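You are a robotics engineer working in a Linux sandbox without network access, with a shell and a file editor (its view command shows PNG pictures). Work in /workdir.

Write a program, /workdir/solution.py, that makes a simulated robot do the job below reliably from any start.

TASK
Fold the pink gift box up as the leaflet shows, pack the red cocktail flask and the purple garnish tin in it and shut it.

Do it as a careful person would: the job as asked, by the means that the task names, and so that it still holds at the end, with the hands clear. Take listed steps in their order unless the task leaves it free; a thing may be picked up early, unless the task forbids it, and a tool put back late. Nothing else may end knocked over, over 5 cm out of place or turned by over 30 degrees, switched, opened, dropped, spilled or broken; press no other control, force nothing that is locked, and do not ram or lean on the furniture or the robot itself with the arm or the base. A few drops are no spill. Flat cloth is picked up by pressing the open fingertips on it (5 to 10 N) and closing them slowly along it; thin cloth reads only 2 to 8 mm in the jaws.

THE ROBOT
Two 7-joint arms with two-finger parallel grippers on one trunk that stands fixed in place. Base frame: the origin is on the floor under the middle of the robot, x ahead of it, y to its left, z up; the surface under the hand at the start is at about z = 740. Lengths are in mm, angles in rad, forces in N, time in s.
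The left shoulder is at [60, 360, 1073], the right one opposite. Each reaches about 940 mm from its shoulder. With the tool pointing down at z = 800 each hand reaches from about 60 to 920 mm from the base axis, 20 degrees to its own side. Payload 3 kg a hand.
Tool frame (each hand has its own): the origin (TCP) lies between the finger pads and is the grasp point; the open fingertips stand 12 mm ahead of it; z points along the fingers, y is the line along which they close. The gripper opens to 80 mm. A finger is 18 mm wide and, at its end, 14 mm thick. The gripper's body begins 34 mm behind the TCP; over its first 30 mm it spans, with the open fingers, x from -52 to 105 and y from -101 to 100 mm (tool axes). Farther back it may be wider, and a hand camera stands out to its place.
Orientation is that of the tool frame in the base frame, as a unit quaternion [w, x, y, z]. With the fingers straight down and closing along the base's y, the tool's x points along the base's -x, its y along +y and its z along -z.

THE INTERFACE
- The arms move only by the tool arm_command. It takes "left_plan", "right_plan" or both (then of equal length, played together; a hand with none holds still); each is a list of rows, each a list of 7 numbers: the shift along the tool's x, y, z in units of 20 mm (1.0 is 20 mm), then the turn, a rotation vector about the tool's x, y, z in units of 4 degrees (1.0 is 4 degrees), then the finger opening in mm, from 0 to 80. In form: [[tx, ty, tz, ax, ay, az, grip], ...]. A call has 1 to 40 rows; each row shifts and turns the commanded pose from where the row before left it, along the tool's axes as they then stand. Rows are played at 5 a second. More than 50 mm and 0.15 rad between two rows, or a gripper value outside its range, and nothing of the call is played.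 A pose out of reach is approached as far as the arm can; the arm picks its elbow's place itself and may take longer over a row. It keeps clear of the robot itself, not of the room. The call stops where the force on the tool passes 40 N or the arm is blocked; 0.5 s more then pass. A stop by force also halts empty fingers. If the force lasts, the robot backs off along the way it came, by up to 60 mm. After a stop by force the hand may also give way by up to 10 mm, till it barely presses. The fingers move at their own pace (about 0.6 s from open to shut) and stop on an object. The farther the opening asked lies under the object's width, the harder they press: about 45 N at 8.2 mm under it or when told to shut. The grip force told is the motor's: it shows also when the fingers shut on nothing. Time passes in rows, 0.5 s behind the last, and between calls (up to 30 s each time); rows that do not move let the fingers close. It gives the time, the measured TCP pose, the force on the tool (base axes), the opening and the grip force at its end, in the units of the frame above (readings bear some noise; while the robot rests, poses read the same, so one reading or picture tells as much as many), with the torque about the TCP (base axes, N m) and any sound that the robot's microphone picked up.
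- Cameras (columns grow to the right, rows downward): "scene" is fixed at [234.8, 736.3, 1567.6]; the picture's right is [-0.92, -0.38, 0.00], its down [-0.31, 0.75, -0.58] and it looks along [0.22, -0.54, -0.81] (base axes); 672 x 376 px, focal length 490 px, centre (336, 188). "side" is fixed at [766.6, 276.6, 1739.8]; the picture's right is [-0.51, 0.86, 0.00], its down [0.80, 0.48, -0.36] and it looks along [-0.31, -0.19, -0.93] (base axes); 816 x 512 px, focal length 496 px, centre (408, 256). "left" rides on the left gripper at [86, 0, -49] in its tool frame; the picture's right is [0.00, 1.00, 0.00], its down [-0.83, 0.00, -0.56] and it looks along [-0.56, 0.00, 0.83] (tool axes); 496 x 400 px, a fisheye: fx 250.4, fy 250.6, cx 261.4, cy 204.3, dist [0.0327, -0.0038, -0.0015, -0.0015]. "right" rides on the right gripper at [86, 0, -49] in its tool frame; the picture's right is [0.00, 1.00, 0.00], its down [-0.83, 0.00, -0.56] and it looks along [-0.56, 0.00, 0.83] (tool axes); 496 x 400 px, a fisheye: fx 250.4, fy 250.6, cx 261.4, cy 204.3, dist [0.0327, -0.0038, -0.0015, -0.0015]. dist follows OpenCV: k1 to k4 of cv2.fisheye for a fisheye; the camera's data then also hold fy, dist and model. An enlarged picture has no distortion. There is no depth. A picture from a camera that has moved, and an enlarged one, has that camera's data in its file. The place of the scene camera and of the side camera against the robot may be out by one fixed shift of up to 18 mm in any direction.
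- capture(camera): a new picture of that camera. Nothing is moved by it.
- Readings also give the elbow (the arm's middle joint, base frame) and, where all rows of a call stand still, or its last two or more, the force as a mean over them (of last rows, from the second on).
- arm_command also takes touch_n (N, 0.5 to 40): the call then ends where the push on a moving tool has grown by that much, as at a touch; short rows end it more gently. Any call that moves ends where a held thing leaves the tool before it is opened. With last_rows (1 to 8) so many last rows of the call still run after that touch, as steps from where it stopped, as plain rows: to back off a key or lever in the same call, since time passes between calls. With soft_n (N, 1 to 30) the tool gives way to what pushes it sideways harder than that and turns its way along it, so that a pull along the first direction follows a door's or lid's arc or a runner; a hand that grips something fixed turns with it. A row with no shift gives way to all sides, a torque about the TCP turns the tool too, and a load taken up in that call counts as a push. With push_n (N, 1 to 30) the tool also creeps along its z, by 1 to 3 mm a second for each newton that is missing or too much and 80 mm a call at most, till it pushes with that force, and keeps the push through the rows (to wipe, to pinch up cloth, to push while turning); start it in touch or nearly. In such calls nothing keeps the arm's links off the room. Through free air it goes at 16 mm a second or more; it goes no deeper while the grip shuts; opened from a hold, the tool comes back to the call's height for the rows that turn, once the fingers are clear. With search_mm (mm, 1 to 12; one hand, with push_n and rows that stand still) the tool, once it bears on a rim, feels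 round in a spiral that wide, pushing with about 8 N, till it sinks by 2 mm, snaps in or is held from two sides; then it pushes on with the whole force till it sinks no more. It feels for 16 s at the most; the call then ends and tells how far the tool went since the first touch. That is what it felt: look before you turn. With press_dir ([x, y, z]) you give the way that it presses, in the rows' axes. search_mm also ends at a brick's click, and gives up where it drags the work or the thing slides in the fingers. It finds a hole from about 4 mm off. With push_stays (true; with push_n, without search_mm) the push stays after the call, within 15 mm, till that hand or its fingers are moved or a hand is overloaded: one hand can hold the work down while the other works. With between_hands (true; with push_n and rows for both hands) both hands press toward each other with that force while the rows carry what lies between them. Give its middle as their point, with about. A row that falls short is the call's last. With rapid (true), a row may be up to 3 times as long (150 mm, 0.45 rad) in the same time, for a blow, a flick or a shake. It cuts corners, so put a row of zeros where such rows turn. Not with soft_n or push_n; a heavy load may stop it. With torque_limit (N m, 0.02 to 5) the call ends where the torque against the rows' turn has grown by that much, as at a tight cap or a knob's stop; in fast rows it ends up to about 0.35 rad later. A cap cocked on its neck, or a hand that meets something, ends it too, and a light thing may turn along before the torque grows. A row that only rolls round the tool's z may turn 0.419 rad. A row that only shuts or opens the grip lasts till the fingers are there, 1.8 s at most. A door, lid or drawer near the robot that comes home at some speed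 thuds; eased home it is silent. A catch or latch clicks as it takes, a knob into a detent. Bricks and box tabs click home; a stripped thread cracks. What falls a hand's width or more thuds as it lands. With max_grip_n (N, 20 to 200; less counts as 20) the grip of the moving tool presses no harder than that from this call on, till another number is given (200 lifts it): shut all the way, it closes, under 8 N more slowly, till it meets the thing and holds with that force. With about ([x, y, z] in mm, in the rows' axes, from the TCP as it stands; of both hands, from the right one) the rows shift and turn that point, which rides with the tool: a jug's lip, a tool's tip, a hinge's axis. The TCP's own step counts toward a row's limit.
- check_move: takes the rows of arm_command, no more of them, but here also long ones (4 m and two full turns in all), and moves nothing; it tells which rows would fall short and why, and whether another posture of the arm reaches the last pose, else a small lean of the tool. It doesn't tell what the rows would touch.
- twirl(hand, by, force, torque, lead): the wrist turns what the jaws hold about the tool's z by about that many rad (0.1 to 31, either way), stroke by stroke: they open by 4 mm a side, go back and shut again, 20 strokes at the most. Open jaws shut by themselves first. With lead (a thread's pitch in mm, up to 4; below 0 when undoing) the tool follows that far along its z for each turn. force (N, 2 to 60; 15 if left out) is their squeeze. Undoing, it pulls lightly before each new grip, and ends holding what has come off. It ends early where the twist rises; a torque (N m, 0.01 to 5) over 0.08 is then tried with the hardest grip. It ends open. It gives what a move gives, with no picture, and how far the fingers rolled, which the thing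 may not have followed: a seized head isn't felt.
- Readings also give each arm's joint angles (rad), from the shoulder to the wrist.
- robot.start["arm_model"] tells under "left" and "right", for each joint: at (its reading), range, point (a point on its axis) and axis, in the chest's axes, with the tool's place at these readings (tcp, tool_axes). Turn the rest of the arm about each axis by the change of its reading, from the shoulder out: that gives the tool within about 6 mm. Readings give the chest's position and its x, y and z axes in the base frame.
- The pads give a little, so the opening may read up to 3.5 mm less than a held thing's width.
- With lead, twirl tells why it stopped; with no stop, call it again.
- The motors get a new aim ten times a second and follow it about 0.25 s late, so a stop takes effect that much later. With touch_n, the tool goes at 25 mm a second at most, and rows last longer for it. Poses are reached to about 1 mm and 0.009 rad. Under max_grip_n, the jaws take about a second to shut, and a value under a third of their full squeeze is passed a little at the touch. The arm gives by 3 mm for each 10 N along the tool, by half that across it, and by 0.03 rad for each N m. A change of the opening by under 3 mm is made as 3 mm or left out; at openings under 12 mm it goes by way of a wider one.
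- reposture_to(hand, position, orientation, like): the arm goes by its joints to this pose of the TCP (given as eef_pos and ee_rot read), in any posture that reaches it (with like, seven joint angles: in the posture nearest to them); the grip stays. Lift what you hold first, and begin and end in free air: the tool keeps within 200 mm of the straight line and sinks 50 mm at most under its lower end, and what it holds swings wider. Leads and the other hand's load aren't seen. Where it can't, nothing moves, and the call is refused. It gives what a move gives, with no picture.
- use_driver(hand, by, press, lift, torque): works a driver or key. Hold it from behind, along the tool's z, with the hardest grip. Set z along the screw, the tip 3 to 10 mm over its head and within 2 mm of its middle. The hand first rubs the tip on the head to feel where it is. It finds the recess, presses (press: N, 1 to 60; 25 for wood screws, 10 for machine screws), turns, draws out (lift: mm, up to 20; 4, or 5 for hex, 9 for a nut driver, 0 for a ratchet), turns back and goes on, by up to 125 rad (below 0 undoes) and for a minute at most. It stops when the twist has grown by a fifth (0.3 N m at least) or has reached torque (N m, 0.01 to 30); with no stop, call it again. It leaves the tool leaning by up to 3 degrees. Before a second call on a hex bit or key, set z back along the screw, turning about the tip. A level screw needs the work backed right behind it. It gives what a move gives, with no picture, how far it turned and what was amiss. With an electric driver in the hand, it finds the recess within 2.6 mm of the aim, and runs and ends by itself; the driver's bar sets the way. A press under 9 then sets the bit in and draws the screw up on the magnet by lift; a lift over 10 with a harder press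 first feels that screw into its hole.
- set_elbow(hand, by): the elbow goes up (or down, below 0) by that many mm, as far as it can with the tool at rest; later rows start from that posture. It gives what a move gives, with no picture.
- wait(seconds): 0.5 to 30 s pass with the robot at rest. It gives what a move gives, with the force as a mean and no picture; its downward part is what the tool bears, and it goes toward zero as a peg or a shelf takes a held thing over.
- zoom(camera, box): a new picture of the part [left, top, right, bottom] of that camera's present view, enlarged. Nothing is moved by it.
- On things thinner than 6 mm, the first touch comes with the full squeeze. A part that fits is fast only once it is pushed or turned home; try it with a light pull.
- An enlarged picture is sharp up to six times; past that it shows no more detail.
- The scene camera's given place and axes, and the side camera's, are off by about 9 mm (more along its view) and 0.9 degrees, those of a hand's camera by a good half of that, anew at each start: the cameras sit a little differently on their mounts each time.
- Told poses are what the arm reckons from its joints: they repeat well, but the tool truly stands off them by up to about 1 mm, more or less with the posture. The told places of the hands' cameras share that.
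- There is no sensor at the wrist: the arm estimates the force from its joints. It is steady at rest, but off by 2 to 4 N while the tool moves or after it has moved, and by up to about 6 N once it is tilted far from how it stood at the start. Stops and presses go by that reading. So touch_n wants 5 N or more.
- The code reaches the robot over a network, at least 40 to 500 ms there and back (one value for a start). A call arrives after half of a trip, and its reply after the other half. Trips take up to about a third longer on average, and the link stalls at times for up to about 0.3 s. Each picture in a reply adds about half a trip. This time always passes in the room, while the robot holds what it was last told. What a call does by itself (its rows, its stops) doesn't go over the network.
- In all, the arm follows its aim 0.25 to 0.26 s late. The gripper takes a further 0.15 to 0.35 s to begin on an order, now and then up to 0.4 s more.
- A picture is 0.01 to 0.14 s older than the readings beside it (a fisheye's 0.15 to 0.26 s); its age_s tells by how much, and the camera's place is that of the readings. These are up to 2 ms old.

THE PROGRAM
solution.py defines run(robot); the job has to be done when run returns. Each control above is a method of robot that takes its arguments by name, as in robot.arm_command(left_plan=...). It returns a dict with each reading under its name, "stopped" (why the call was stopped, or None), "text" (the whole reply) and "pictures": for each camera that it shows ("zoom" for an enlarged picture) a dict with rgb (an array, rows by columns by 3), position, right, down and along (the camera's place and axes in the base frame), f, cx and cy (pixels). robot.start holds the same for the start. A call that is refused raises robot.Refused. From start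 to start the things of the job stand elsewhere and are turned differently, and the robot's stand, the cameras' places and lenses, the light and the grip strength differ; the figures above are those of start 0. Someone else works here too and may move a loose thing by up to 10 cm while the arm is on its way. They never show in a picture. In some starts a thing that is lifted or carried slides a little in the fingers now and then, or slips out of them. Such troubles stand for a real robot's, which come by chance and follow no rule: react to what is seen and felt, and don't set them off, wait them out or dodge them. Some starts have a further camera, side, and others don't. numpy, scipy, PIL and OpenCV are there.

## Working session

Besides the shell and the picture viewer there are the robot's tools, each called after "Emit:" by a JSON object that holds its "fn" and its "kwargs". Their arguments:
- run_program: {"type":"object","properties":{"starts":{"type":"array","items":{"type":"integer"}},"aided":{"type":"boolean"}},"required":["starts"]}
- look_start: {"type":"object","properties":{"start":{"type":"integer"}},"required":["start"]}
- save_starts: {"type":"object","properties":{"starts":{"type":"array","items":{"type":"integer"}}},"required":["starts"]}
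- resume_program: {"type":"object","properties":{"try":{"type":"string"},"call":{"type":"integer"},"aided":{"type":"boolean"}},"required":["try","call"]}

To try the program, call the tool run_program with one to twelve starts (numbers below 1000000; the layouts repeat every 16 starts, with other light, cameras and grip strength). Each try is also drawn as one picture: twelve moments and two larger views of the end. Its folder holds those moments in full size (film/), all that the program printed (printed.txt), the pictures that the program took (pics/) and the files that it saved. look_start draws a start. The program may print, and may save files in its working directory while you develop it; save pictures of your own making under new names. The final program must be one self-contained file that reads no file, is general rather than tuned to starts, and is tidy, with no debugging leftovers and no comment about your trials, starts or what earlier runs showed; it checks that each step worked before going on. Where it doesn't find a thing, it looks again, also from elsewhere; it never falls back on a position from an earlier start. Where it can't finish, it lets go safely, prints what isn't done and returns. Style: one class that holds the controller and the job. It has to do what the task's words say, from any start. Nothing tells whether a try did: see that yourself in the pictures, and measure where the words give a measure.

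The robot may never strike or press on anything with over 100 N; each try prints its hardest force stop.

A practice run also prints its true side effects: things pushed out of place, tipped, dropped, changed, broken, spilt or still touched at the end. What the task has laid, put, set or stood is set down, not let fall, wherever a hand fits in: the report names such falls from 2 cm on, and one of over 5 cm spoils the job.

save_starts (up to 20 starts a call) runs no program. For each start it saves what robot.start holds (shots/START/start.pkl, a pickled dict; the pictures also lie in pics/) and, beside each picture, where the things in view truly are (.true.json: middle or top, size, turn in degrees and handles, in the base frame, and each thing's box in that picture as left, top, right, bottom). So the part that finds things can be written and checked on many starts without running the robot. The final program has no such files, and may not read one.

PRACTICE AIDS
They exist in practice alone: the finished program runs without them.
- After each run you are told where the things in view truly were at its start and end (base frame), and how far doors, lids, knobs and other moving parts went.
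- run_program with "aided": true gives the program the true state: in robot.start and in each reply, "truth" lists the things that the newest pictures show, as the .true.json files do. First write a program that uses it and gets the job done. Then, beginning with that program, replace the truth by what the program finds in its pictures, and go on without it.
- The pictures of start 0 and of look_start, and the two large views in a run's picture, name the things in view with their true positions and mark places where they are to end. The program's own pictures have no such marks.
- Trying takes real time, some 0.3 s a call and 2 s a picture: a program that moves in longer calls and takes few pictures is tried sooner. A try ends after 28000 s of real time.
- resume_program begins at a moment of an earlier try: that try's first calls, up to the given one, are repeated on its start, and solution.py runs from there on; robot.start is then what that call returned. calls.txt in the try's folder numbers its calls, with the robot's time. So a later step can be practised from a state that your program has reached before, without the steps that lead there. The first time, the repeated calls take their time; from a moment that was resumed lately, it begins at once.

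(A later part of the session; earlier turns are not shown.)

```bash
cd /workdir && cat src/d_hold.py
```

```text
    # ------------------------------------------------------------ holding and moving the box

    def press(self, hand, spot, azimuth, lean, opening, level=2.8):
        """Press the fingertips on the card with about 25 N and leave them there."""
        def above(height):
            return self.on_tips((*spot, level + height), azimuth, lean)
        self.approach(hand, above(70), opening)
        self.move(hand, [above(5.2)], rest=1)
        unloaded = self.force(hand)[2]
        self.move(hand, [above(-0.3)], step=1.4)
        self.holder, self.pinching = hand, False
        place, axes = self.aim[hand]
        homeward = np.array([*(SHOULDER[hand] - place[:2]), 0])
        downward = 0.28 * homeward / np.linalg.norm(homeward) - UP   # a loaded arm slides outward
        depth = 6.0
        for _ in range(3):
            self.move(hand, [(place + downward * depth, axes)], step=1.2, rest=1)
            missing = 25 - (self.force(hand)[2] - unloaded)
            if missing < 3:
                return
            depth += min(8, missing / 2)
        if missing > 12:
            raise RuntimeError('the fingers press on nothing')

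    def pinch_side(self, hand, u, azimuth, radius=47.0, lean=0.0):
        """Take the near side wall between the fingers; gives the angle at which the tool stands."""
        def goal(back):
            angle = min(self.state[self.side(1)], 90.0)
            tilt = max(angle, 56.0)     # any flatter, and the hand would meet the table
            axes = self.astride(u, azimuth, tilt, radius, lean)[1]
            return self.astride(u, azimuth, (2 * angle + tilt) / 3, radius, lean)[0] - axes[:, 2] * back, axes
        self.approach(hand, goal(60), 36)
        self.move(hand, [goal(35), goal(0)], rest=1)
        self.holder, self.pinching = hand, True
        if not 1.2 < self.grip(hand, 0) < 5:
            raise RuntimeError('the fingers missed the side wall')
        return np.clip(self.state[self.side(1)], 56, 90)

    def swing_side(self, hand, u, azimuth, first, last, radius=47.0, lean=0.0):
        """Turn the near side wall, held in the fingers, about its crease."""
        angles = np.linspace(first, last, int(abs(last - first) / 6) + 2)[1:]
        self.move(hand, [self.astride(u, azimuth, a, radius, lean) for a in angles], rest=1)
        self.state[self.side(1)] = last

    def clamp(self, hand, hold=None):
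        """One hand holds the near side wall upright and down; the other is ready at its end."""
        if self.holder == hand and self.pinching:
            return
        self.release()
        self.look(OTHER[hand], self.side(1))
        u, azimuth, lean = hold or ((48, 0, 30) if hand == 'left' else (-56, 180, -20))
        tilt = self.pinch_side(hand, u, azimuth, 42, lean)
        self.swing_side(hand, u, azimuth, tilt, 90, 42, lean)
        self.swing_side(hand, u, azimuth, 90, 90, 38, lean)
        self.observe(OTHER[hand])

    def carry(self, hand, centre, goal, degrees, step=15.0):
        """Turn the held box about a point of it while that point goes to a goal."""
        start, way = self.aim[hand], []
        for share in np.linspace(0, 1, 9 + int(abs(degrees) / 8))[1:]:
            place, axes = self.swung(start, centre, UP, degrees * share)
            way.append((place + (goal - centre) * share, axes))
        if not self.feasible((hand, way)):
            raise RuntimeError('the box cannot be taken there')
        x, y, _ = goal + rot(UP, degrees) @ (self.at(0, 0, 0) - centre)
        self.move(hand, way, step=step, turn=0.07, rest=1)
        self.state.update(x=x, y=y, yaw=(self.state['yaw'] + degrees) % 360)

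    def rock(self, tipped):
        """Rock the box by its near side wall from its base onto its open lid, or back again."""
        if self.state['tipped'] == tipped:
            return
        self.release()
        self.travel('left', self.viewpoint('left'))
        self.look('right', 'back')
        angles = np.linspace(0, self.state['back'] - 2, 9) * (-1 if tipped else 1)
        with self.elbow_at('left', ELBOW_OUT['left'] if tipped else -0.3):      # setting it down swings the elbow out
            self.clamp('left')
            self.move('left', [self.pitched(self.pose('left'), -END_U, angle) for angle in angles], step=7, rest=1)
            self.state['tipped'] = tipped
            self.release()
        self.look('right', 'back')

    def square_up(self, shift=0.0):
        """Slide the box by its near side wall to the place where both arms can work on it."""
        def askew():
            return 180 - 90 * self.facing - self.state['yaw'] % 360
        goal = np.array([*self.station, TABLE]) + [0, shift, 0]
        for _ in range(3):
            off = np.abs([*(goal - self.at(0, 0, 0))[:2], askew()]) / [11, 13, 4]
            if off.max() < (2 if self.state['tipped'] else 1):
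                return
            self.release()
            self.rock(False)
            angle = max(self.state[self.side(1)], 56)
            holds = [('right', -55, 180, 0), ('right', -60, 180, -15)]
            holds.insert(0 if angle > 66 else 2, ('left', 0, 0, 0))
            first = self.tries % 2 if self.state['back'] < 8 else 0     # a raised lid is in the right hand's way
            for hand, u, azimuth, lean in holds[first:] + holds[:first]:
                self.park(OTHER[hand])
                over, pinch = (self.astride(u, azimuth, angle, radius, lean) for radius in (107, 47))
                place, axes = self.swung(pinch, self.at(0, 0, 0), UP, askew())
                way = next(self.routes(hand, over, 36)) + [pinch, (place + goal - self.at(0, 0, 0), axes)]
                if self.feasible((hand, way)):
                    break
            else:
                raise RuntimeError('neither hand can bring the box to its place')
            self.pinch_side(hand, u, azimuth, lean=lean)
            self.carry(hand, self.at(0, 0, 0), goal, askew())
            self.release()
            self.look(hand, self.side(1))
        raise RuntimeError('the box does not come to its place')

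    def turn_round(self):
        """Lift the blank by a side wall and turn it so that its lid lies to the right."""
        self.square_up()
        self.release()
        self.park('right')
        tilt = self.pinch_side('left', 60, 0)
        self.swing_side('left', 60, 0, tilt, tilt - 5)
        middle = self.at(60, 0, 0)
        clear = np.array([self.edge + 40, middle[1], TABLE + 35])    # of what stands farther back
        down = np.array([self.edge + 88, self.station[1] - 60, TABLE])
        stops = [middle, middle + UP * 35, clear, clear, down + UP * 35, down + UP]
        askew = 270 - self.state['yaw']
        for start, goal, degrees in zip(stops, stops[1:], (0, askew, 180, 0, 0)):
            self.carry('left', start, goal, degrees)
        self.release()
        self.look('left', self.side(1), self.side(-1))

    # ------------------------------------------------------------ folding

    def fold(self, hand, name, crease, out, along, azimuth, length, opening, top, seconds, spread=None):
        """Fold a panel of the held card up to the top angle and keep it there for some seconds.

        The crease is given by a point, the way out from it and the way along it.
        With spread, the fingers open wide and move that far back along the panel.
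        """
        crease, out, along = (self.axes @ [*vector, 0.0] for vector in (crease, out, along))
        level = self.tool((0, 0, 0), azimuth)[1]
        half = (opening + PAD_THICK) / 2
        corner = np.array([-PAD_HALF * np.sign(level[:, 0] @ out), half * np.sign(level[:, 1] @ along), TIP])

        def finger(which, distance, height, roll=0.0, lead=0.0):
            """Pose with a fingertip that far out; roll lifts finger 1, and lead puts it ahead."""
            axes = rot(np.cross(out, along), lead) @ rot(np.cross(along, UP), roll) @ level
            tip = self.at(0, 0, height) + crease + out * distance + along * half * which
            return tip - axes @ (corner * [1, which, 1]), axes

        def bent(angle):
            share = 0.0 if spread is None else ramp(angle, 55, 95)
            wider = (80 - opening) * share
            if angle >= 90:
                distance, height = (length - 10) * unit(angle) + CARD_HALF * unit(angle - 90) + [0, CREASE_Z]
            else:
                distance = length * unit(angle)[0] + CARD_HALF
                height = np.interp(angle, (49, 90), (0.62 * length, length - 10 + CREASE_Z))
            place, axes = finger(-1, distance, height)
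            return place - along * ((spread or 0) * share + wider / 2), axes, opening + wider

        angle = self.state[name]
        if angle < 20:
            self.prise(hand, finger, length, opening)
        else:
            distance, height = length * unit(angle)
            self.travel(hand, finger(-1, max(distance, 0) + 8, min(0.57 * length, height - 10)), opening)
        first = max(56, min(angle, top))
        self.move(hand, [bent(a) for a in np.linspace(first, top, int((top - first) / 6) + 2)], step=10, rest=1)
        self.dwell(seconds)
        place, axes, _ = bent(min(top, 90))
        place = place + out * (8 + length * max(0, unit(0.52 * top)[0]))
        self.move(hand, [bent(a) for a in np.arange(top, 95, -15)] + [(place, axes), (place + UP * 60, axes)], step=14)
        self.state[name] = 0.56 * top

    def prise(self, hand, finger, length, opening):
        """Lift the edge of a flat panel by friction with one finger and slip the other under it."""
        bite, lift, lead = 5.5 + self.tries, 7.0, 3.0
        outside = length + 5
        self.travel(hand, finger(1, outside, 6, -1, lead), opening)
        self.move(hand, [finger(1, outside, z, -1, lead) for z in (6, -2.5)], step=1.3)
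        floor = self.tip_height(hand)
        if floor < -1.3:        # the panel juts out over the table's edge
            x, y, _ = self.aim[hand][0]
            floor = -1.0 if max(self.edge - x, self.table_end - y) > 28 else 0.5 + 0.4 * self.tries
        self.move(hand, [finger(1, r, floor + 0.3, -1, lead) for r in np.linspace(outside, length - bite, 12)])
        roll = np.degrees(np.arcsin((lift - 1) / (opening + PAD_THICK)))
        inner = np.sqrt(length ** 2 - lift ** 2) - bite
        way = [finger(1, length - bite, floor + lift / 2, (roll - 1) / 2, lead),
               finger(1, inner, floor + lift, roll, lead), finger(1, inner, floor + lift, roll),
               finger(-1, inner, floor + 1.5, roll, -lead)]
        for angle in range(17, 50, 8):
            cos, sin = unit(angle)
            fade = (49 - angle) / 40
            way.append(finger(-1, (length - bite) * cos, min(0.62 * length, length * sin - lift + 1),
                              roll * fade, -lead * fade))
        self.move(hand, way)

    def first_holds(self):
        """Ways to hold the flat blank that leave its near side to the other hand, the best first."""
        for hold_u, hold_v, lean, work_u in ((-45, -25, -35, 30), (-30, -52, -35, 20), (-60, -25, -45, 20)):
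            for holder, sign in (('right', 1), ('left', -1)):
                hold = (hold_u * sign, hold_v), 90 - 90 * sign, lean * sign
                over, down = (self.on_tips((*hold[0], z), *hold[1:]) for z in (120, -5))
                work = [self.tool((work_u * sign, v, z), 90) for v, z in ((150, 130), (143, 0), (115, 28), (88, 38))]
                if self.feasible((holder, next(self.routes(holder, over, 80)) + [down]), (OTHER[holder], work)):
                    yield holder, hold, work_u * sign, sign

    def raise_near_side(self):
        self.release()
        self.park()
        choice = next(self.first_holds(), None)
        if not choice:
            raise RuntimeError('the blank is out of reach')
        holder, hold, u, sign = choice
        self.press(holder, *hold, 80)
        self.look(OTHER[holder])
        self.fold(OTHER[holder], self.side(1), (u, SIDE_V), (0, 1), (sign, 0), 90, WALL, 60, 84, 4)
        self.look(OTHER[holder], self.side(1))

    def raise_far_side(self):
        self.release()
        self.square_up()
        self.look('left')
        self.press('right', (-40, 50), 180, -20, 16)
        self.observe('left')
        self.fold('left', self.side(-1), (38, -SIDE_V), (0, -1), (-1, 0), 90, WALL, 40, 85, 2)
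        self.look('left', self.side(-1))

    def set_sides(self):
        """Bend both side walls far inward, so that they stay nearly upright."""
        self.release()
        self.square_up()
        self.look('left')
        tilt = self.pinch_side('right', -40, 180)
        self.swing_side('right', -40, 180, tilt, 127)
        self.dwell(8)
        self.swing_side('right', -40, 180, 127, 78)
        self.release()
        self.clamp('right')
        self.observe('left', self.side(-1))
        self.fold('left', self.side(-1), (45, -SIDE_V), (0, -1), (1, 0), 90, WALL, 0, 135, 8)
        self.look('left', self.side(-1))
        self.release()
        self.look('right', self.side(1))

    def fold_ear(self, name, su, sv):
        """Sweep an ear round into the box with the closed fingers."""
        hand = 'left' if su > 0 else 'right'
        if self.holder != OTHER[hand]:
            self.square_up()
            self.clamp(OTHER[hand])
        height = 23 if sv > 0 else 15
        cos, sin = unit(self.state[self.side(sv)])
        crease = np.array([EAR_U * su, sv * (SIDE_V + height * cos / sin), height])

        def behind(angle, gap=0.0):
            ahead, outward = (np.array([*(unit(a) * [su, -sv]), 0]) for a in (angle, angle - 90))
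            rest = (90 - angle) * (sv < 0)
            azimuth = 90 - su * (90 + rest)
            x, y, _ = np.abs(self.tool(crease, azimuth)[1].T @ self.axes @ outward)
            offset = CARD_HALF + gap + PAD_HALF * x + 19 * y
            point = crease + 40 * ahead + offset * outward
            cramped = max(0, CRAMPED - np.linalg.norm(self.at(*point)[:2] - SHOULDER[hand]))
            aside = su * 9 * ramp(angle, 70, 130) * (sv > 0)    # from the holding hand
            return self.tool(point, azimuth, aside, sv * max(0, rest) / 15 - cramped / 3.6)
        self.travel(hand, behind(0, 10 + (WALL + 1 - height) * max(0, cos)), 0)
        self.move(hand, [behind(a) for a in np.linspace(0, 142, 19)], turn=0.145, rest=1)
        self.dwell(7)
        self.move(hand, [behind(a) for a in np.linspace(142, 90, 5)] + [behind(90, 20)])
        self.state[name] = 82.0
        self.look(hand, name)

    def raise_front(self):
        """Tip the box, slip a finger under the front strip and stand the front wall up."""
        self.clamp('right')
        held = self.aim['right']
        tipped = [self.pitched((held[0] + UP * 4, held[1]), -79, -angle) for angle in np.linspace(0, 14, 5)]
        self.travel('left', self.along_u(225, 20, 42, 40))
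        self.move('right', tipped, rest=1)
        self.move('left', [self.along_u(160, 20, 42, 40)], step=15, rest=1)
        self.move('right', tipped[::-1] + [held], rest=1)
        arc = (25, 80, 42), (37, 78, 40), (50, 76, 34), (62, 74, 26), (75, 72, 16), (88, 72, 8), (94, 72, 6)
        self.move('left', [self.along_u(*(radius * unit(angle) + [END_U, CREASE_Z]), lean, 40)
                           for angle, radius, lean in arc], rest=1)
        self.dwell(5)
        self.move('left', [self.along_u(*pose, 40) for pose in ((100, 76, 6), (150, 85, 10), (190, 130, 20))])
        self.state['front'] = 50.0
        self.look('left', 'front')

    def on_strip(self, rim, inner, radius, lean, gap=None):
        """Pose with one finger on the inner wall; given a gap, the other one closes in behind the front wall."""
        hinge = np.array([END_U, WALL + CREASE_Z]) + RIM * unit(90 + rim)
        normal, closing = unit(rim + inner), unit(-lean)
        point = hinge + radius * unit(90 + rim + inner) + CARD_HALF * normal
        point += PAD_THICK * closing * (normal @ closing > 0)
        opening = 55.0 if gap is None else float(([83 + gap, 55] - point) @ closing)
        return *self.along_u(*point, lean, -opening / 2), opening

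    @staticmethod
    def insist(action, *arguments, **options):
        """Go on with a move that is stopped as the card gives way between the fingers."""
        for _ in range(3):
            with suppress(RuntimeError):
                return action(*arguments, **options)
        return action(*arguments, **options)

    def squeeze(self, pose, step=4.0):
        self.insist(self.move, 'left', [pose], step=step, rest=3, gradual=True)

    def bend_rim(self):
        """Bend the strip over the front ears. Pushed close to its creases, it gives at the lower one first."""
        way = [self.along_u(u, z, 20, -27.5 - PAD_THICK) for u, z in ((178, 60), (150, 66), (120, 74), (95, 75))]
        self.travel('left', way[0], 55)
        self.move('left', way[1:] + [self.on_strip(0, 0, 14, 20)], step=12)
        self.state.update(rim=50.0, inner=10.0)
        folds = (15, 14, 20), (30, 14, 20), (45, 14, 16), (60, 13, 5), (75, 12, -6), (88, 11, -14)
        self.move('left', [self.on_strip(rim, 10, *rest) for rim, *rest in folds], step=3, turn=0.07, rest=10)
        folds = (72, 10, 18, 0), (68, 10, 22, 20), (68, 12, 38, 20)
        self.move('left', [self.on_strip(*fold) for fold in folds], step=5, turn=0.1, rest=1)
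        # drawing back eases the front wall off the ears, which would else stand under the strip
        folds = (68, 12, 31, 20), (75, 14, 29, 20), (85, 17, 30, 20)
        self.move('left', [self.on_strip(*fold) for fold in folds], step=4, rest=1)

    def catch_strip(self):
        """Stand the front wall up again and bring a finger over the strip, which is bent already."""
        way = [self.along_u(u, z, lean, 40) for u, z, lean in ((150, 36, 32), (112, 38, 34), (87, 46, 42))]
        self.travel('left', way[0])
        self.move('left', way[1:], step=8, rest=1)
        self.squeeze((*self.along_u(87, 46, 42, 28), 56.0), 2)

    def lock_tabs(self):
        """Squeeze the inner wall against the front wall and press it down until its tabs click."""
        for fold in ((92, 23, 38, 16, 3), (92, 38, 41, 12, 1), (92, 53, 42, 7, 0)):
            self.squeeze(self.on_strip(*fold))
        self.state.update(rim=55.0, inner=45.0)
        self.holder = None
        self.insist(self.let_go, 'right')
        self.insist(self.travel, 'right', self.viewpoint('right'))
        for firmness in (2, 5, 8):      # leaning inward, the fingers lift the tabs as they drag over the base
            self.squeeze(self.on_strip(95, 62, 45, -16, 0))
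            for radius, lean, gap in ((44, -16, -firmness), (43, -6, -firmness), (42, 0, -2)):
                self.squeeze(self.on_strip(70, 110, radius, lean, gap), 2)
            if self.width('left') < 12:
                self.squeeze(self.along_u(78.1, 1, 0, 0), 2)    # the palm presses the tabs into their slots
            if self.clicks:     # free of the fingers, the inner wall can sink the rest of the way
                self.insist(self.grip, 'left', 40)
                self.rise('left', 3)
                self.squeeze(self.along_u(77, 0, 0, 0), 2)
                walls = [part(kind, sv) for kind in ('side', 'front ear') for sv in (1, -1)]
                self.state.update(dict.fromkeys([*STRIP, *walls], 90.0))
                return
        raise RuntimeError('the tabs do not click')

    def roll_front(self):
        """Roll the inner wall over the front ears and lock it."""
        self.clamp('right')
        self.clicks = 0
        try:
            if self.state['rim'] + self.state['inner'] < 65:
                self.bend_rim()
            else:
                self.catch_strip()
            self.lock_tabs()
        except RuntimeError:
            self.opening['left'] = 80.0     # or the strip, springing back, would cling to the fingers
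            raise
        self.rise('left', 100)
        self.look('left', 'front')

    def raise_back(self):
        """Tip the box forward, set the fingertips behind the back wall and stand it up as the box comes down.

        A push on the lid would bend the lid's own crease instead.
        """
        def behind(angle, radius):
            u, z = [-END_U, CREASE_Z] + radius * unit(180 - angle) + CARD_HALF * unit(270 - angle)
            return self.tool((u, -20, z), 180, angle - 127, spot=(-PAD_HALF, 0, TIP))
        self.release()
        self.rock(False)
        self.square_up()
        self.clamp('left', (0, 0, 5))
        place, axes = self.aim['left']
        angles = np.linspace(self.state['back'] - 3, 91, 34)
        pitches = 0.45 * (91 - angles)
        left = [self.pitched((place + UP * 4 * ramp(pitch, 0, 6), axes), END_U, pitch) for pitch in pitches]
        right = [self.pitched(behind(angle, 46), END_U, pitch) for angle, pitch in zip(angles, pitches)]
        clear = [self.tool((-345, -20, 170), 180, lean) for lean in (-25, -75)]
        self.travel('right', clear[0])
        self.move('right', clear[1:])
        self.move('left', left[::-2] + left[:1], rest=1)
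        self.move('right', right[:1], step=15, rest=1)
        self.play({'left': left, 'right': right}, rest=1)
        self.dwell(25)
        way = [behind(*pose) for pose in ((78, 85), (65, 120), (55, 155), (45, 200))]
        self.move('right', way + clear[::-1], step=15)
        self.state['back'] = 44.0
        self.release()
        self.look('right', 'back')

    def hold_lid(self, v, opening):
        """The left hand holds the lid flat on the table; the right one is ready at its end."""
        self.release()
        self.square_up()
        self.rock(True)
        self.look('right', end=True)
        self.press('left', (-195, v), 180, 35, opening)
        self.observe('right')

    def crease_wing(self, sv):
        """Bend a wing of the lid so far that it stays upright."""
        self.hold_lid(-45 * sv, 0)
        detour = [self.tool((-370, -121, 140), 90)] if sv < 0 else []     # round the left arm
        self.move('right', detour, rest=1)
        with self.elbow_at('right', 1.6 if sv < 0 else ELBOW_OUT['right']):
            self.fold('right', part('wing', sv), (-235, sv * WING_V), (0, sv), (1, 0), 90, WING, 24, 158, 16, 34)
            self.move('right', detour, rest=1)
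        self.release()
        self.look('right', part('wing', 1), part('wing', -1), end=True)

    def crease_flap(self):
        self.hold_lid(0, 60)
        self.fold('right', 'flap', (FLAP_U, 0), (-1, 0), (0, 1), 180, FLAP, 50, 90, 3)
        self.release()
        self.look('right', 'flap', end=True)

    def seat_front(self):
        """Press the inner wall down again, as handling the box lets it ride up in its slots."""
        self.press('left', (76, 0), 90, 0, 0, level=WALL + CREASE_Z + CARD_HALF)
        self.release()

    # ------------------------------------------------------------ shutting

    def lid_slope(self):
        """How far the lid stands open."""
        return 180 - self.state['back'] - self.state['lid']

    def on_lid(self, slope, rear=None, lean=25.0):
        """Pose with one finger on the lid at this slope and, if given, the other one at u = rear."""
        closing, normal = unit(lean), unit(90 + slope)
        hinge = np.array([-81.0, WALL + CREASE_Z]) + CARD_HALF * normal
        if rear is None:
            point = hinge + 138 * unit(slope) - (80 + PAD_THICK) * closing
        else:
            point = rear, hinge[1] + max(-(rear - hinge[0] + span * closing[0]) * normal[0] / normal[1]
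                                         - span * closing[1] for span in (80, 80 + PAD_THICK))
        return self.along_u(*point, -lean, -40)

    def bring_lid_over(self):
        """Push the lid up from behind and over the box, while the left hand holds the box."""
        def behind(slope, opening):
            bent = (rest - slope) * (0.08 if lid < 15 else 0.45)    # a crease that was bent before gives more
            hinge = np.array([-END_U, CREASE_Z]) + WALL * unit(max(90, slope + lid + bent))
            lean = -np.clip(slope - flap - 42, 25, 68)              # so that the flap stays clear of the palm
            if slope > 98:
                point = hinge + (LID + CARD_HALF) * unit(slope) - 12 * unit(79 - lean)
            else:
                point = hinge + 138 * unit(slope) + CARD_HALF * unit(90 + slope)
            return *self.along_u(*point, lean, opening / 2 + PAD_THICK), opening
        self.square_up()
        self.clamp('left')
        self.observe('right', 'back', 'lid', 'flap')
        lid, flap, rest = self.state['lid'], self.state['flap'], self.lid_slope()
        way = [behind(slope, 80 * (1 - ramp(slope, 84, 98)))
               for slope in np.linspace(rest + 8, 68, int((rest - 60) / 6) + 2)]
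        place, axes, opening = way[0]
        self.travel('right', (place - axes[:, 2] * 70, axes), opening, lowest=280)
        self.move('right', way, step=12, rest=1)
        self.state.update(back=90.0, lid=22.0)
        self.holder = None
        place, axes = self.pose('left')[0], self.aim['left'][1]
        self.move('left', [(place, axes)])
        self.grip('left', 30)
        self.move('left', [(place - axes[:, 2] * 35, axes), (*self.tool((220, 20, 130), 0, 25), 80)])

    def lower_lid(self):
        """Bring the lid down, wings inside, until its flap is just above the front wall."""
        if self.lid_slope() > 62:
            self.bring_lid_over()
        else:
            self.travel('left', self.tool((220, 20, 130), 0, 25))
            self.travel('right', self.on_lid(max(self.lid_slope() + 10, 30), -97))
        slopes = [a for a in (55, 50, 45, 38, 30, 24) if a < max(self.lid_slope() + 10, 30)]
        self.move('right', [self.on_lid(a, -97) for a in slopes], step=8, rest=1)
        self.move('right', [self.on_lid(20, rear, 27.5) for rear in (-92, -82.9)], step=4, rest=1)
        self.state.update(back=90.0, lid=69.0)

    def tuck_flap(self):
        """Lower the lid further while one finger steers its flap in behind the front wall."""
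        def tip_at(u, z):
            return self.tool((u, 0, z), 0, 25, spot=(-PAD_HALF, 0, TIP))

        def on_flap(angle, radius, gap=0.0):
            crease = np.array([-END_U, WALL + CREASE_Z]) + LID * unit(20)
            return tip_at(*(crease + radius * unit(20 - angle) + (CARD_HALF + gap) * unit(110 - angle)))
        self.observe('left', 'lid')
        if not 60 < self.state['lid'] < 80:
            raise RuntimeError('the lid has not come down')
        self.aim['left'] = self.pose('left')
        self.move('left', [(*on_flap(25, 34, 22), 0), on_flap(40, 34, 4)], step=15)
        self.move('left', [on_flap(*pose) for pose in ((60, 36), (75, 35), (95, 34), (113, 33))], step=5, rest=1)
        unloaded = self.force('right')[2]
        for slope, u, z in ((16, 61, 72), (12, 64, 68), (9, 69, 66)):
            self.play({'right': [self.on_lid(slope, -82.9, slope + 7.5)], 'left': [tip_at(u, z)]},
                      step=4, turn=0.03, rest=1)
        self.move('left', [self.tool((100, 0, 80), 0, 25), self.tool((160, 0, 120), 0, 25)], step=12)
        return self.force('right')[2] - unloaded < 12

    def shut_lid(self):
        """Shut the lid and hold it down until the card has settled."""
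        ajar = self.lid_slope() < 14
        if ajar:
            self.travel('right', self.on_lid(20, -88, 27.5))
        else:
            self.lower_lid()
        if ajar or self.tuck_flap():
            self.move('right', [self.on_lid(a, -82.9, a + 7.5) for a in (9, 5, 2, 0.5)], step=3, turn=0.02, rest=1)
            self.dwell(8)
        place, axes = self.aim['right']
        self.move('right', [(place + self.axes @ shift, axes) for shift in ((-5, 0, 10), (-20, 0, 100))], step=8)
        self.state.update(back=89.0, lid=91.0, flap=88.0)
        self.look('right', 'back', 'lid')
```

```bash
cd /workdir && cat src/e_job.py
```

```text
    # ------------------------------------------------------------ the flask and the tin

    @staticmethod
    def footprint(name, middle, heading):
        """Points that cover the flask or the tin as seen from above."""
        width, length = THINGS[name]
        grid = np.stack(np.meshgrid(np.linspace(-0.5, 0.5, 11) * length, np.linspace(-0.5, 0.5, 7) * width), -1)
        points = grid.reshape(-1, 2)
        if name == 'flask':
            points = np.vstack([points, [length / 2 + CAP / 2, 0], [length / 2 + CAP, 0]])
        else:
            points = points * np.minimum(1, width / 2 / (np.linalg.norm(points, axis=1, keepdims=True) + 1e-9))
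        return middle + points @ rot(UP, heading)[:2, :2].T

    def room(self, name, points):
        """How far points are from the other thing."""
        others = [self.footprint(other, *found) for other, found in self.things.items() if other != name]
        return cdist(points, np.vstack(others)).min()

    @staticmethod
    def hand_meets(place, axes, box):
        """Whether an open hand would meet points of the box as it comes down to this pose."""
        x, y, z = ((box - place) @ axes).T
        inward = np.array([*(SHOULDER['right'] - place[:2]), 0]) @ axes[:, :2]
        joint = 88 * inward / np.linalg.norm(inward)
        wrist = (np.hypot(x - joint[0], y - joint[1]) < 58) & (z < -150)
        body = (np.abs(x) < 40) & (np.abs(y) < 106) & (z < -30)
        camera = (x > -58) & (x < 110) & (np.abs(y) < 45) & (z < -30)
        fingers = (np.abs(x) < 12) & (np.abs(y) < 56) & (z < TIP)
        return np.any(wrist | body | camera | fingers)

    def hand_fits(self, name, place, axes, box):
        """Whether there is room for an open hand at this pose beside the box and the other thing."""
        tips = [(place + axes @ [0, sign * 45, TIP])[:2] for sign in (1, -1)]
        return not self.hand_meets(place, axes, box) and self.room(name, tips) > 10

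    def grips(self, hand, name, middle, heading, box, lean=0, height=HIGH_GRIP):
        """The poses in which a hand fits round a thing that lies there, the handiest first."""
        away = (middle - SHOULDER[hand]) / np.linalg.norm(middle - SHOULDER[hand])
        headings = (heading, heading + 180) if name == 'flask' else range(0, 360, 15)
        liked, slant = away if lean else unit(200), unit(lean)[1]
        for camera in sorted(headings, key=lambda h: -unit(h) @ liked):
            axes = rot(UP, camera) @ rot((0, 1, 0), -lean) @ upright(0)
            place = [*(middle + 6 * slant * unit(camera)), TABLE + height + PAD_HALF * slant] - axes[:, 2] * TIP
            if (not lean or unit(camera) @ away > 0.5) and self.hand_fits(name, place, axes, box):
                yield place, axes

    def inside(self, name, middle, heading):
        """Whether a thing that lies there is within the walls of the box."""
        local = (self.footprint(name, middle, heading) - self.at(0, 0, 0)[:2]) @ self.axes[:2, :2]
        return bool(np.all(np.abs(local) < 80))

    def at_station(self, folds):
        """The outline of the box as it will stand where it is folded."""
        return self.outline({**self.state, **dict(zip(POSE, [*self.station, 90])), **folds})

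    def leeway(self, name, middle, heading):
        """How far a thing that lies there is from the card at its station; 0 where the box is to slide."""
        points, card = self.footprint(name, middle, heading), self.at_station({})
        hull = cv2.convexHull(card[card[:, 2] < TABLE + 45, :2].astype(np.float32))
        beside = -max(cv2.pointPolygonTest(hull, point, True) for point in points.tolist())
        if beside <= 0:
            return beside
        poses = np.linspace([self.state[key] for key in POSE], [*self.station, 180 - 90 * self.facing], 10)[1:]
        swept = np.vstack([self.outline({**self.state, **dict(zip(POSE, pose))}) for pose in poses])
        return beside if cdist(points, swept[swept[:, 2] < TABLE + 45, :2]).min() > 6 else 0

    def handy(self, name, middle, heading):
        """Whether the right hand will be able to take a thing from there while the lid stands open."""
        return (np.linalg.norm(middle - SHOULDER['right']) < REACH
                and any(self.grips('right', name, middle, heading, self.at_station(OPEN_BOX) + [10, -10, 0])))

    def grasp(self, hand, name, leans=(0,), height=HIGH_GRIP):
        """A pose in which a hand reaches a thing with its fingertips at this height, or None."""
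        for lean in leans:
            poses = self.grips(hand, name, *self.things[name], self.outline(self.state), lean, height)
            for place, axes in islice(poses, 4):
                beyond = place + [*(place[:2] - SHOULDER[hand]) / 200, 0]
                if self.feasible((hand, next(self.routes(hand, (beyond, axes), 76)))):
                    return place, axes
        return None

    def pick(self, hand, name, leans=(0,), height=HIGH_GRIP):
        """Take a thing up off the table, looking again on the way down; gives the pose it was taken in."""
        for _ in range(4):
            pose = self.grasp(hand, name, leans, height)
            if pose is None:
                raise RuntimeError(f'the {name} is out of reach')
            self.travel(hand, (pose[0] + UP * 100, pose[1]), 76)
            if self.find(name, hand) > 12:
                continue
            place, axes = self.grasp(hand, name, leans, height) or pose
            if Rotation.from_matrix(axes.T @ pose[1]).magnitude() > 0.6:
                continue
            self.move(hand, [(place + UP * 100, axes), (place + UP * 30, axes)], step=25, rest=2)
            if self.find(name, hand) > 8 or self.aim[hand][0][2] > place[2] + 50:
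                continue
            self.move(hand, [(place, axes)], step=5, touch_n=12)
            if abs(self.grip(hand, 40) - THINGS[name][0]) > 5:
                self.let_go(hand, 76)
                raise RuntimeError(f'the fingers missed the {name}')
            self.move(hand, [(place + UP * 15, axes)], step=8)
            return place, axes
        raise RuntimeError(f'the {name} does not stay in one place')

    def haul(self, hand, name, goal, corners=()):
        """Carry the held thing to a pose by the lowest free way: straight, or by the last of these corners."""
        def free(place, axes):
            under = (np.linalg.norm(box[:, :2] - place[:2], axis=1) < SWEEP[name]) & (box[:, 2] > place[2] - 22)
            return not under.any() and not self.hand_meets(place, axes, box)
        box = self.outline(self.state) + UP * 12
        start, axes = self.aim[hand]
        turn = self.heading(hand, goal[1]) - self.heading(hand, axes)
        for height, count in product(range(45, 250, 20), range(len(corners) + 1)):
            stops = [[*stop[:2], TABLE + TIP + height] for stop in (start, *corners[len(corners) - count:], goal[0])]
            line = np.vstack([np.linspace(a, b, 8, endpoint=False) for a, b in zip(stops, stops[1:])] + stops[-1:])
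            way = [(place, rot(UP, turn * ramp(k, 0, 8)) @ axes) for k, place in enumerate(line)]
            if all(free(*pose) for pose in way) and self.feasible((hand, way + [goal])):
                return self.move(hand, way + [goal], rest=2)
        return self.travel(hand, goal, self.opening[hand])

    def put(self, hand, pose, opening):
        """Lower the held thing until it stands, and let it go."""
        place, axes = pose
        self.move(hand, [(np.array([*place[:2], self.aim[hand][0][2]]), axes)])
        try:
            self.move(hand, [(place + UP * 4, axes)], step=5, touch_n=10)
        except RuntimeError:
            if self.aim[hand][0][2] > place[2] + 12:
                raise
        else:
            self.move(hand, [(place - UP * 0.5, axes)], step=1.5, rest=1)
        self.grip(hand, opening)
        self.rise(hand, 70)

    def lay_down(self, hand, name, place, axes):
        """Carry the held thing to a pose on the table and leave it there."""
        self.haul(hand, name, (place + UP * 15, axes))
        self.put(hand, (place, axes), 76)

    def bring(self, hand, name, source, deliver):
        """Deliver the held thing; if that fails with the thing still in hand, put it back."""
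        try:
            deliver()
        except RuntimeError:
            if self.opening[hand] < THINGS[name][0] and self.width(hand) > 44:
                self.lay_down(hand, name, *source)
            raise

    def free_spots(self, hand, name):
        """Places on the bare table where a thing is out of the way, and its turn there; the best first."""
        middle, heading = self.things[name]
        wood = np.max([self.plan_view(view, 'wood') for view in next(self.overviews())], 0)
        bare = cv2.erode((wood > 0.5).astype(np.uint8), np.ones((5, 5), np.uint8))
        own, corner = self.footprint(name, middle, heading), np.array([self.edge, self.table_end])
        reach = max(REACH, np.linalg.norm(middle - SHOULDER[hand]))
        spots = [np.array([x, y]) for x in np.arange(corner[0], 900, 10) for y in np.arange(corner[1], 200, 10)]
        spots = sorted((spot for spot in spots if np.linalg.norm(spot - SHOULDER[hand]) < reach),
                       key=lambda spot: np.linalg.norm(spot - middle))

        def suits(spot):
            points = self.footprint(name, spot, heading + turn)
            if np.linalg.norm(spot - SHOULDER['right']) > REACH - 2 * spare or np.any(points < corner + 12 + spare):
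                return False
            rows, columns = ((points - np.array(AREA)[:, 0]) / CELL).round().astype(int).T
            return (np.all((bare[rows, columns] > 0) | (cdist(points, own).min(1) < 35))
                    and self.room(name, points) > 20 + spare
                    and self.leeway(name, spot, heading + turn) > LEEWAY + 3 + spare
                    and (not handy or self.handy(name, spot, heading + turn)))
        demands = (True,) if self.leeway(name, middle, heading) > LEEWAY else (True, False)
        for handy, spare, turn in product(demands, (16, 8, 0), (0, 45, -45, 90) if name == 'flask' else (0,)):
            yield from ((spot, turn) for spot in islice(filter(suits, spots), 1))

    def set_aside(self, name):
        """Move a thing over the table to a better place, if there is one."""
        def moved(pose):
            place, axes = self.swung(pose, np.array([*self.things[name][0], 0]), UP, turn)
            return place + [*(spot - self.things[name][0]), 0], axes
        self.park()
        hand, pose = next(((hand, pose) for hand in HANDS[::-1] if (pose := self.grasp(hand, name, LEANS, LOW_GRIP))),
                          (None, None))
        if pose is None:
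            if name == 'flask':     # the tin may leave no room for the fingers
                self.set_aside('tin')
            raise RuntimeError(f'the {name} is out of reach')
        for spot, turn in self.free_spots(hand, name):
            goal = moved(pose)
            if (self.hand_fits(name, *goal, self.outline(self.state))
                    and self.feasible((hand, next(self.routes(hand, goal, 76))))):
                source = self.pick(hand, name, LEANS, LOW_GRIP)
                self.bring(hand, name, source, lambda: self.lay_down(hand, name, *moved(source)))
                self.rise(hand, 30)
                self.find(name, hand)
                self.park('left')
                return

    def slot(self, name, sign):
        """Where a thing goes in the box, and the hand's azimuth; sign tells which end the cap is at."""
        if name == 'flask':
            return (20, -sign * CAP / 2), 90
        grid = [(u, v) for u in range(-40, 41, 10) for v in range(-40, 41, 10)]
        for spot in sorted(grid, key=lambda p: np.hypot(p[0] + 40, p[1])):
            middle = self.at(*spot, 0)[:2]
            flask = self.footprint('flask', *self.things['flask'])
            for azimuth in (15, 90):
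                across = unit(azimuth + 90) * (59 + PAD_THICK) / 2
                tips = np.array([spot + across, spot - across])
                clear = cdist([self.at(*tip, 0)[:2] for tip in tips], flask).min() > 12
                if clear and np.abs(tips).max() < 62 and cdist([middle], flask).min() > 29:
                    return spot, azimuth
        raise RuntimeError('there is no room for the tin in the box')

    def pack(self, name):
        """Lay a thing in the open box."""
        self.release()
        if self.tries:
            self.find(name)
        if self.inside(name, *self.things[name]):
            return
        if not self.grasp('right', name):
            self.square_up(shift=110)
            self.set_aside(name)
        self.square_up()
        self.look('left')
        source = self.pick('right', name)
        spot, azimuth = self.slot(name, np.sign(unit(self.things[name][1]) @ source[1][:2, 0]))

        def deliver():
            round_lid = [self.at(u, -82 - SWEEP[name], 0) for u in (-330, -130)]
            self.haul('right', name, self.tool((*spot, 85), azimuth), round_lid)
            if self.observe('left') > 25:
                raise RuntimeError('the box has been moved')
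            self.put('right', self.tool((*spot, 11.5), azimuth), 59)
        self.bring('right', name, source, deliver)
        self.move('right', [(*self.tool((*spot, 130), azimuth), 80)], rest=2)
        self.find(name)

    # ------------------------------------------------------------ the job

    def calibration_views(self):
        """Pictures of the flat blank by both hands, from several heights and sides."""
        over = {}
        for hand, u in zip(HANDS, sorted((60 * self.facing, -230 * self.facing), reverse=True)):
            out = self.at(u, 0, 0)[:2] - [30, 0] - SHOULDER[hand]
            over[hand] = np.array([*(SHOULDER[hand] + out * min(1, 730 / np.linalg.norm(out))), TABLE])
        for heading, height in ((180, 230), (255, 150), (180, 100), (105, 150)):
            self.play({hand: [(over[hand] + UP * height, upright(heading), 80.0)] for hand in HANDS}, rest=2)
            yield from (self.capture(hand) for hand in HANDS)

    def survey(self):
        """Find the blank and the table, and learn from the blank how the cameras sit on the hands."""
        self.state.update(dict.fromkeys(MOUNT, 0.0))
        loose = {'x': 20.0, 'y': 20.0, 'yaw': 5.0, **MOUNT}
        for wide in self.overviews():
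            rough = self.search_table(wide, self.state)
            if self.refine(wide, rough, loose, (20, 14, 9, 5, 3))[3] > 0.7:
                break
        else:
            raise RuntimeError('the blank is not to be seen')
        self.state = rough
        views = list(self.calibration_views())
        state = self.refine(views, rough, loose, (20, 14, 9, 5, 3, 3))[0]
        if any(self.refine([view], state, {'x': 0.1}, (3,))[3] < 0.75 for view in views):
            raise RuntimeError('the pictures of the blank do not agree')
        self.state = state
        self.edge, self.table_end = self.find_table(wide + views[:4])
        self.things = {name: found for name in THINGS if (found := self.find_thing(wide + views[:4], name))}

    def choose_station(self):
        """Choose where to fold the box: by the table's edge, in reach and, if it can be, clear of the things."""
        x = self.edge + 91
        farthest = min(np.sqrt(REACH ** 2 - (x + 45) ** 2) - 285, np.sqrt(REACH ** 2 - (x - 50) ** 2) - 390)
        roomy = 0.3 * x + 15        # farther left, the left forearm would be in the right hand's way
        places = [np.array([x, min(y, farthest)]) for y in roomy + np.arange(0, 31, 10)]
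        for self.station in places + places[:1]:
            if not self.awkward():
                break

    def hindering(self):
        """The things that are in the way, the worst first."""
        leeway = {name: self.leeway(name, *self.things[name]) for name in THINGS}
        return sorted((name for name in THINGS if leeway[name] < LEEWAY), key=leeway.get)

    def awkward(self):
        """The things that are in the way, and then those that could not be packed from where they lie."""
        return list(dict.fromkeys(self.hindering() + [n for n in THINGS if not self.handy(n, *self.things[n])]))

    def make_room(self):
        """Look where the things lie now, and move those that lie awkwardly."""
        self.release()
        self.park()
        for name in THINGS:
            self.find(name)
        for name in self.awkward():
            self.set_aside(name)
        if self.hindering():
            raise RuntimeError(f'the {self.hindering()[0]} is still in the way')

    def stand_clear(self):
        """Take both hands off the work, the holding one last."""
        for hand in sorted(HANDS, key=lambda name: name == self.holder):
            try:
                if hand == self.holder:
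                    self.release()
                elif self.aim[hand][0][2] < TABLE + 120 or self.opening[hand] == 0:
                    self.let_go(hand, back=20)
            except RuntimeError as trouble:
                print(f'The {hand} hand does not come free: {trouble}')
        self.park()

    def step(self, what, action, done=None, panels=(), tries=4):
        """Do something until the pictures show that it is done; after trouble, start from a fresh look."""
        for self.tries in range(tries):
            try:
                if done is None or not done():
                    action()
                if done is None or done():
                    return
                print(f'{what}: not done yet')
            except RuntimeError as trouble:
                print(f'{what}: {trouble}')
                self.stand_clear()
                if self.station is not None:
                    self.find_box(self.side(1), *panels)
        raise RuntimeError(f'could not {what}')

    def fold_step(self, what, action, least, *panels):
        """A step that is done once these panels stand at that angle or more."""
        self.step(what, action, lambda: all(self.state[name] >= least for name in panels), panels)

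    def prepare(self):
        self.step('survey the table', self.survey)
        for name in set(THINGS) - set(self.things):
            self.find(name)
        self.choose_station()
        if self.awkward():
            self.step('make room', self.make_room, tries=7)

    def fold_sides(self):
        self.fold_step('raise the near side', self.raise_near_side, 32, self.side(1))
        self.fold_step('raise the far side', self.raise_far_side, 32, self.side(-1))
        self.fold_step('set the sides upright', self.set_sides, 66, self.side(1), self.side(-1))
        self.step('turn the blank round', self.turn_round, lambda: self.facing > 0)

    def fold_ears(self):
        for su, kind in ((1, 'front ear'), (-1, 'back ear')):
            for sv in (-1, 1):
                name = part(kind, sv)
                self.fold_step(f'fold in a {kind}', lambda: self.fold_ear(name, su, sv), 66, name)

    def fold_front(self):
        self.fold_step('raise the front wall', self.raise_front, 30, 'front')
        self.step('lock the front wall', self.roll_front, lambda: self.clicks and self.state['front'] > 80, STRIP)

    def fold_back(self):
        self.step('make room', self.make_room, tries=7)
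        self.fold_step('raise the back wall', self.raise_back, 30, 'back')
        for sv in (1, -1, 1):
            name = part('wing', sv)
            self.step('fold in a wing', lambda: self.crease_wing(sv), lambda: self.state[name] >= 85, ('back', name))
        self.step('fold in the flap', self.crease_flap, lambda: self.state['flap'] >= 35, ('back', 'flap'))
        self.step('set the box on its base', lambda: self.rock(False), lambda: not self.state['tipped'], ['back'])
        self.fold_step('raise the back wall again', self.raise_back, 30, 'back')
        self.step('press the front wall home', self.seat_front)

    def pack_things(self):
        for name in THINGS:
            self.step(f'pack the {name}', lambda: self.pack(name), lambda: self.inside(name, *self.things[name]),
                      tries=7)

    def shut_box(self):
        self.step('shut the lid', self.shut_lid, lambda: self.lid_slope() < 5 and abs(self.state['back'] - 90) < 9,
                  ('back', 'lid', 'flap'))

    def run(self):
        """Go through the stages; whatever happens, end with the hands clear."""
        stages = [('finding the things', self.prepare), ('the sides', self.fold_sides),
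                  ('the ears', self.fold_ears), ('the front wall', self.fold_front),
                  ('the back wall and the lid', self.fold_back), ('packing', self.pack_things),
                  ('shutting the box', self.shut_box)]
        try:
            while stages:
                stages[0][1]()
                stages.pop(0)
            print('The box is folded, packed and shut.')
        except (RuntimeError, ValueError, IndexError, cv2.error) as trouble:
            print(f'Stopped: {trouble}. Not done: {", ".join(what for what, _ in stages)}.')
        try:
            self.stand_clear()
        except RuntimeError as trouble:
            print(f'The hands stay where they are: {trouble}')


def run(robot):
    GiftBoxJob(robot).run()
```

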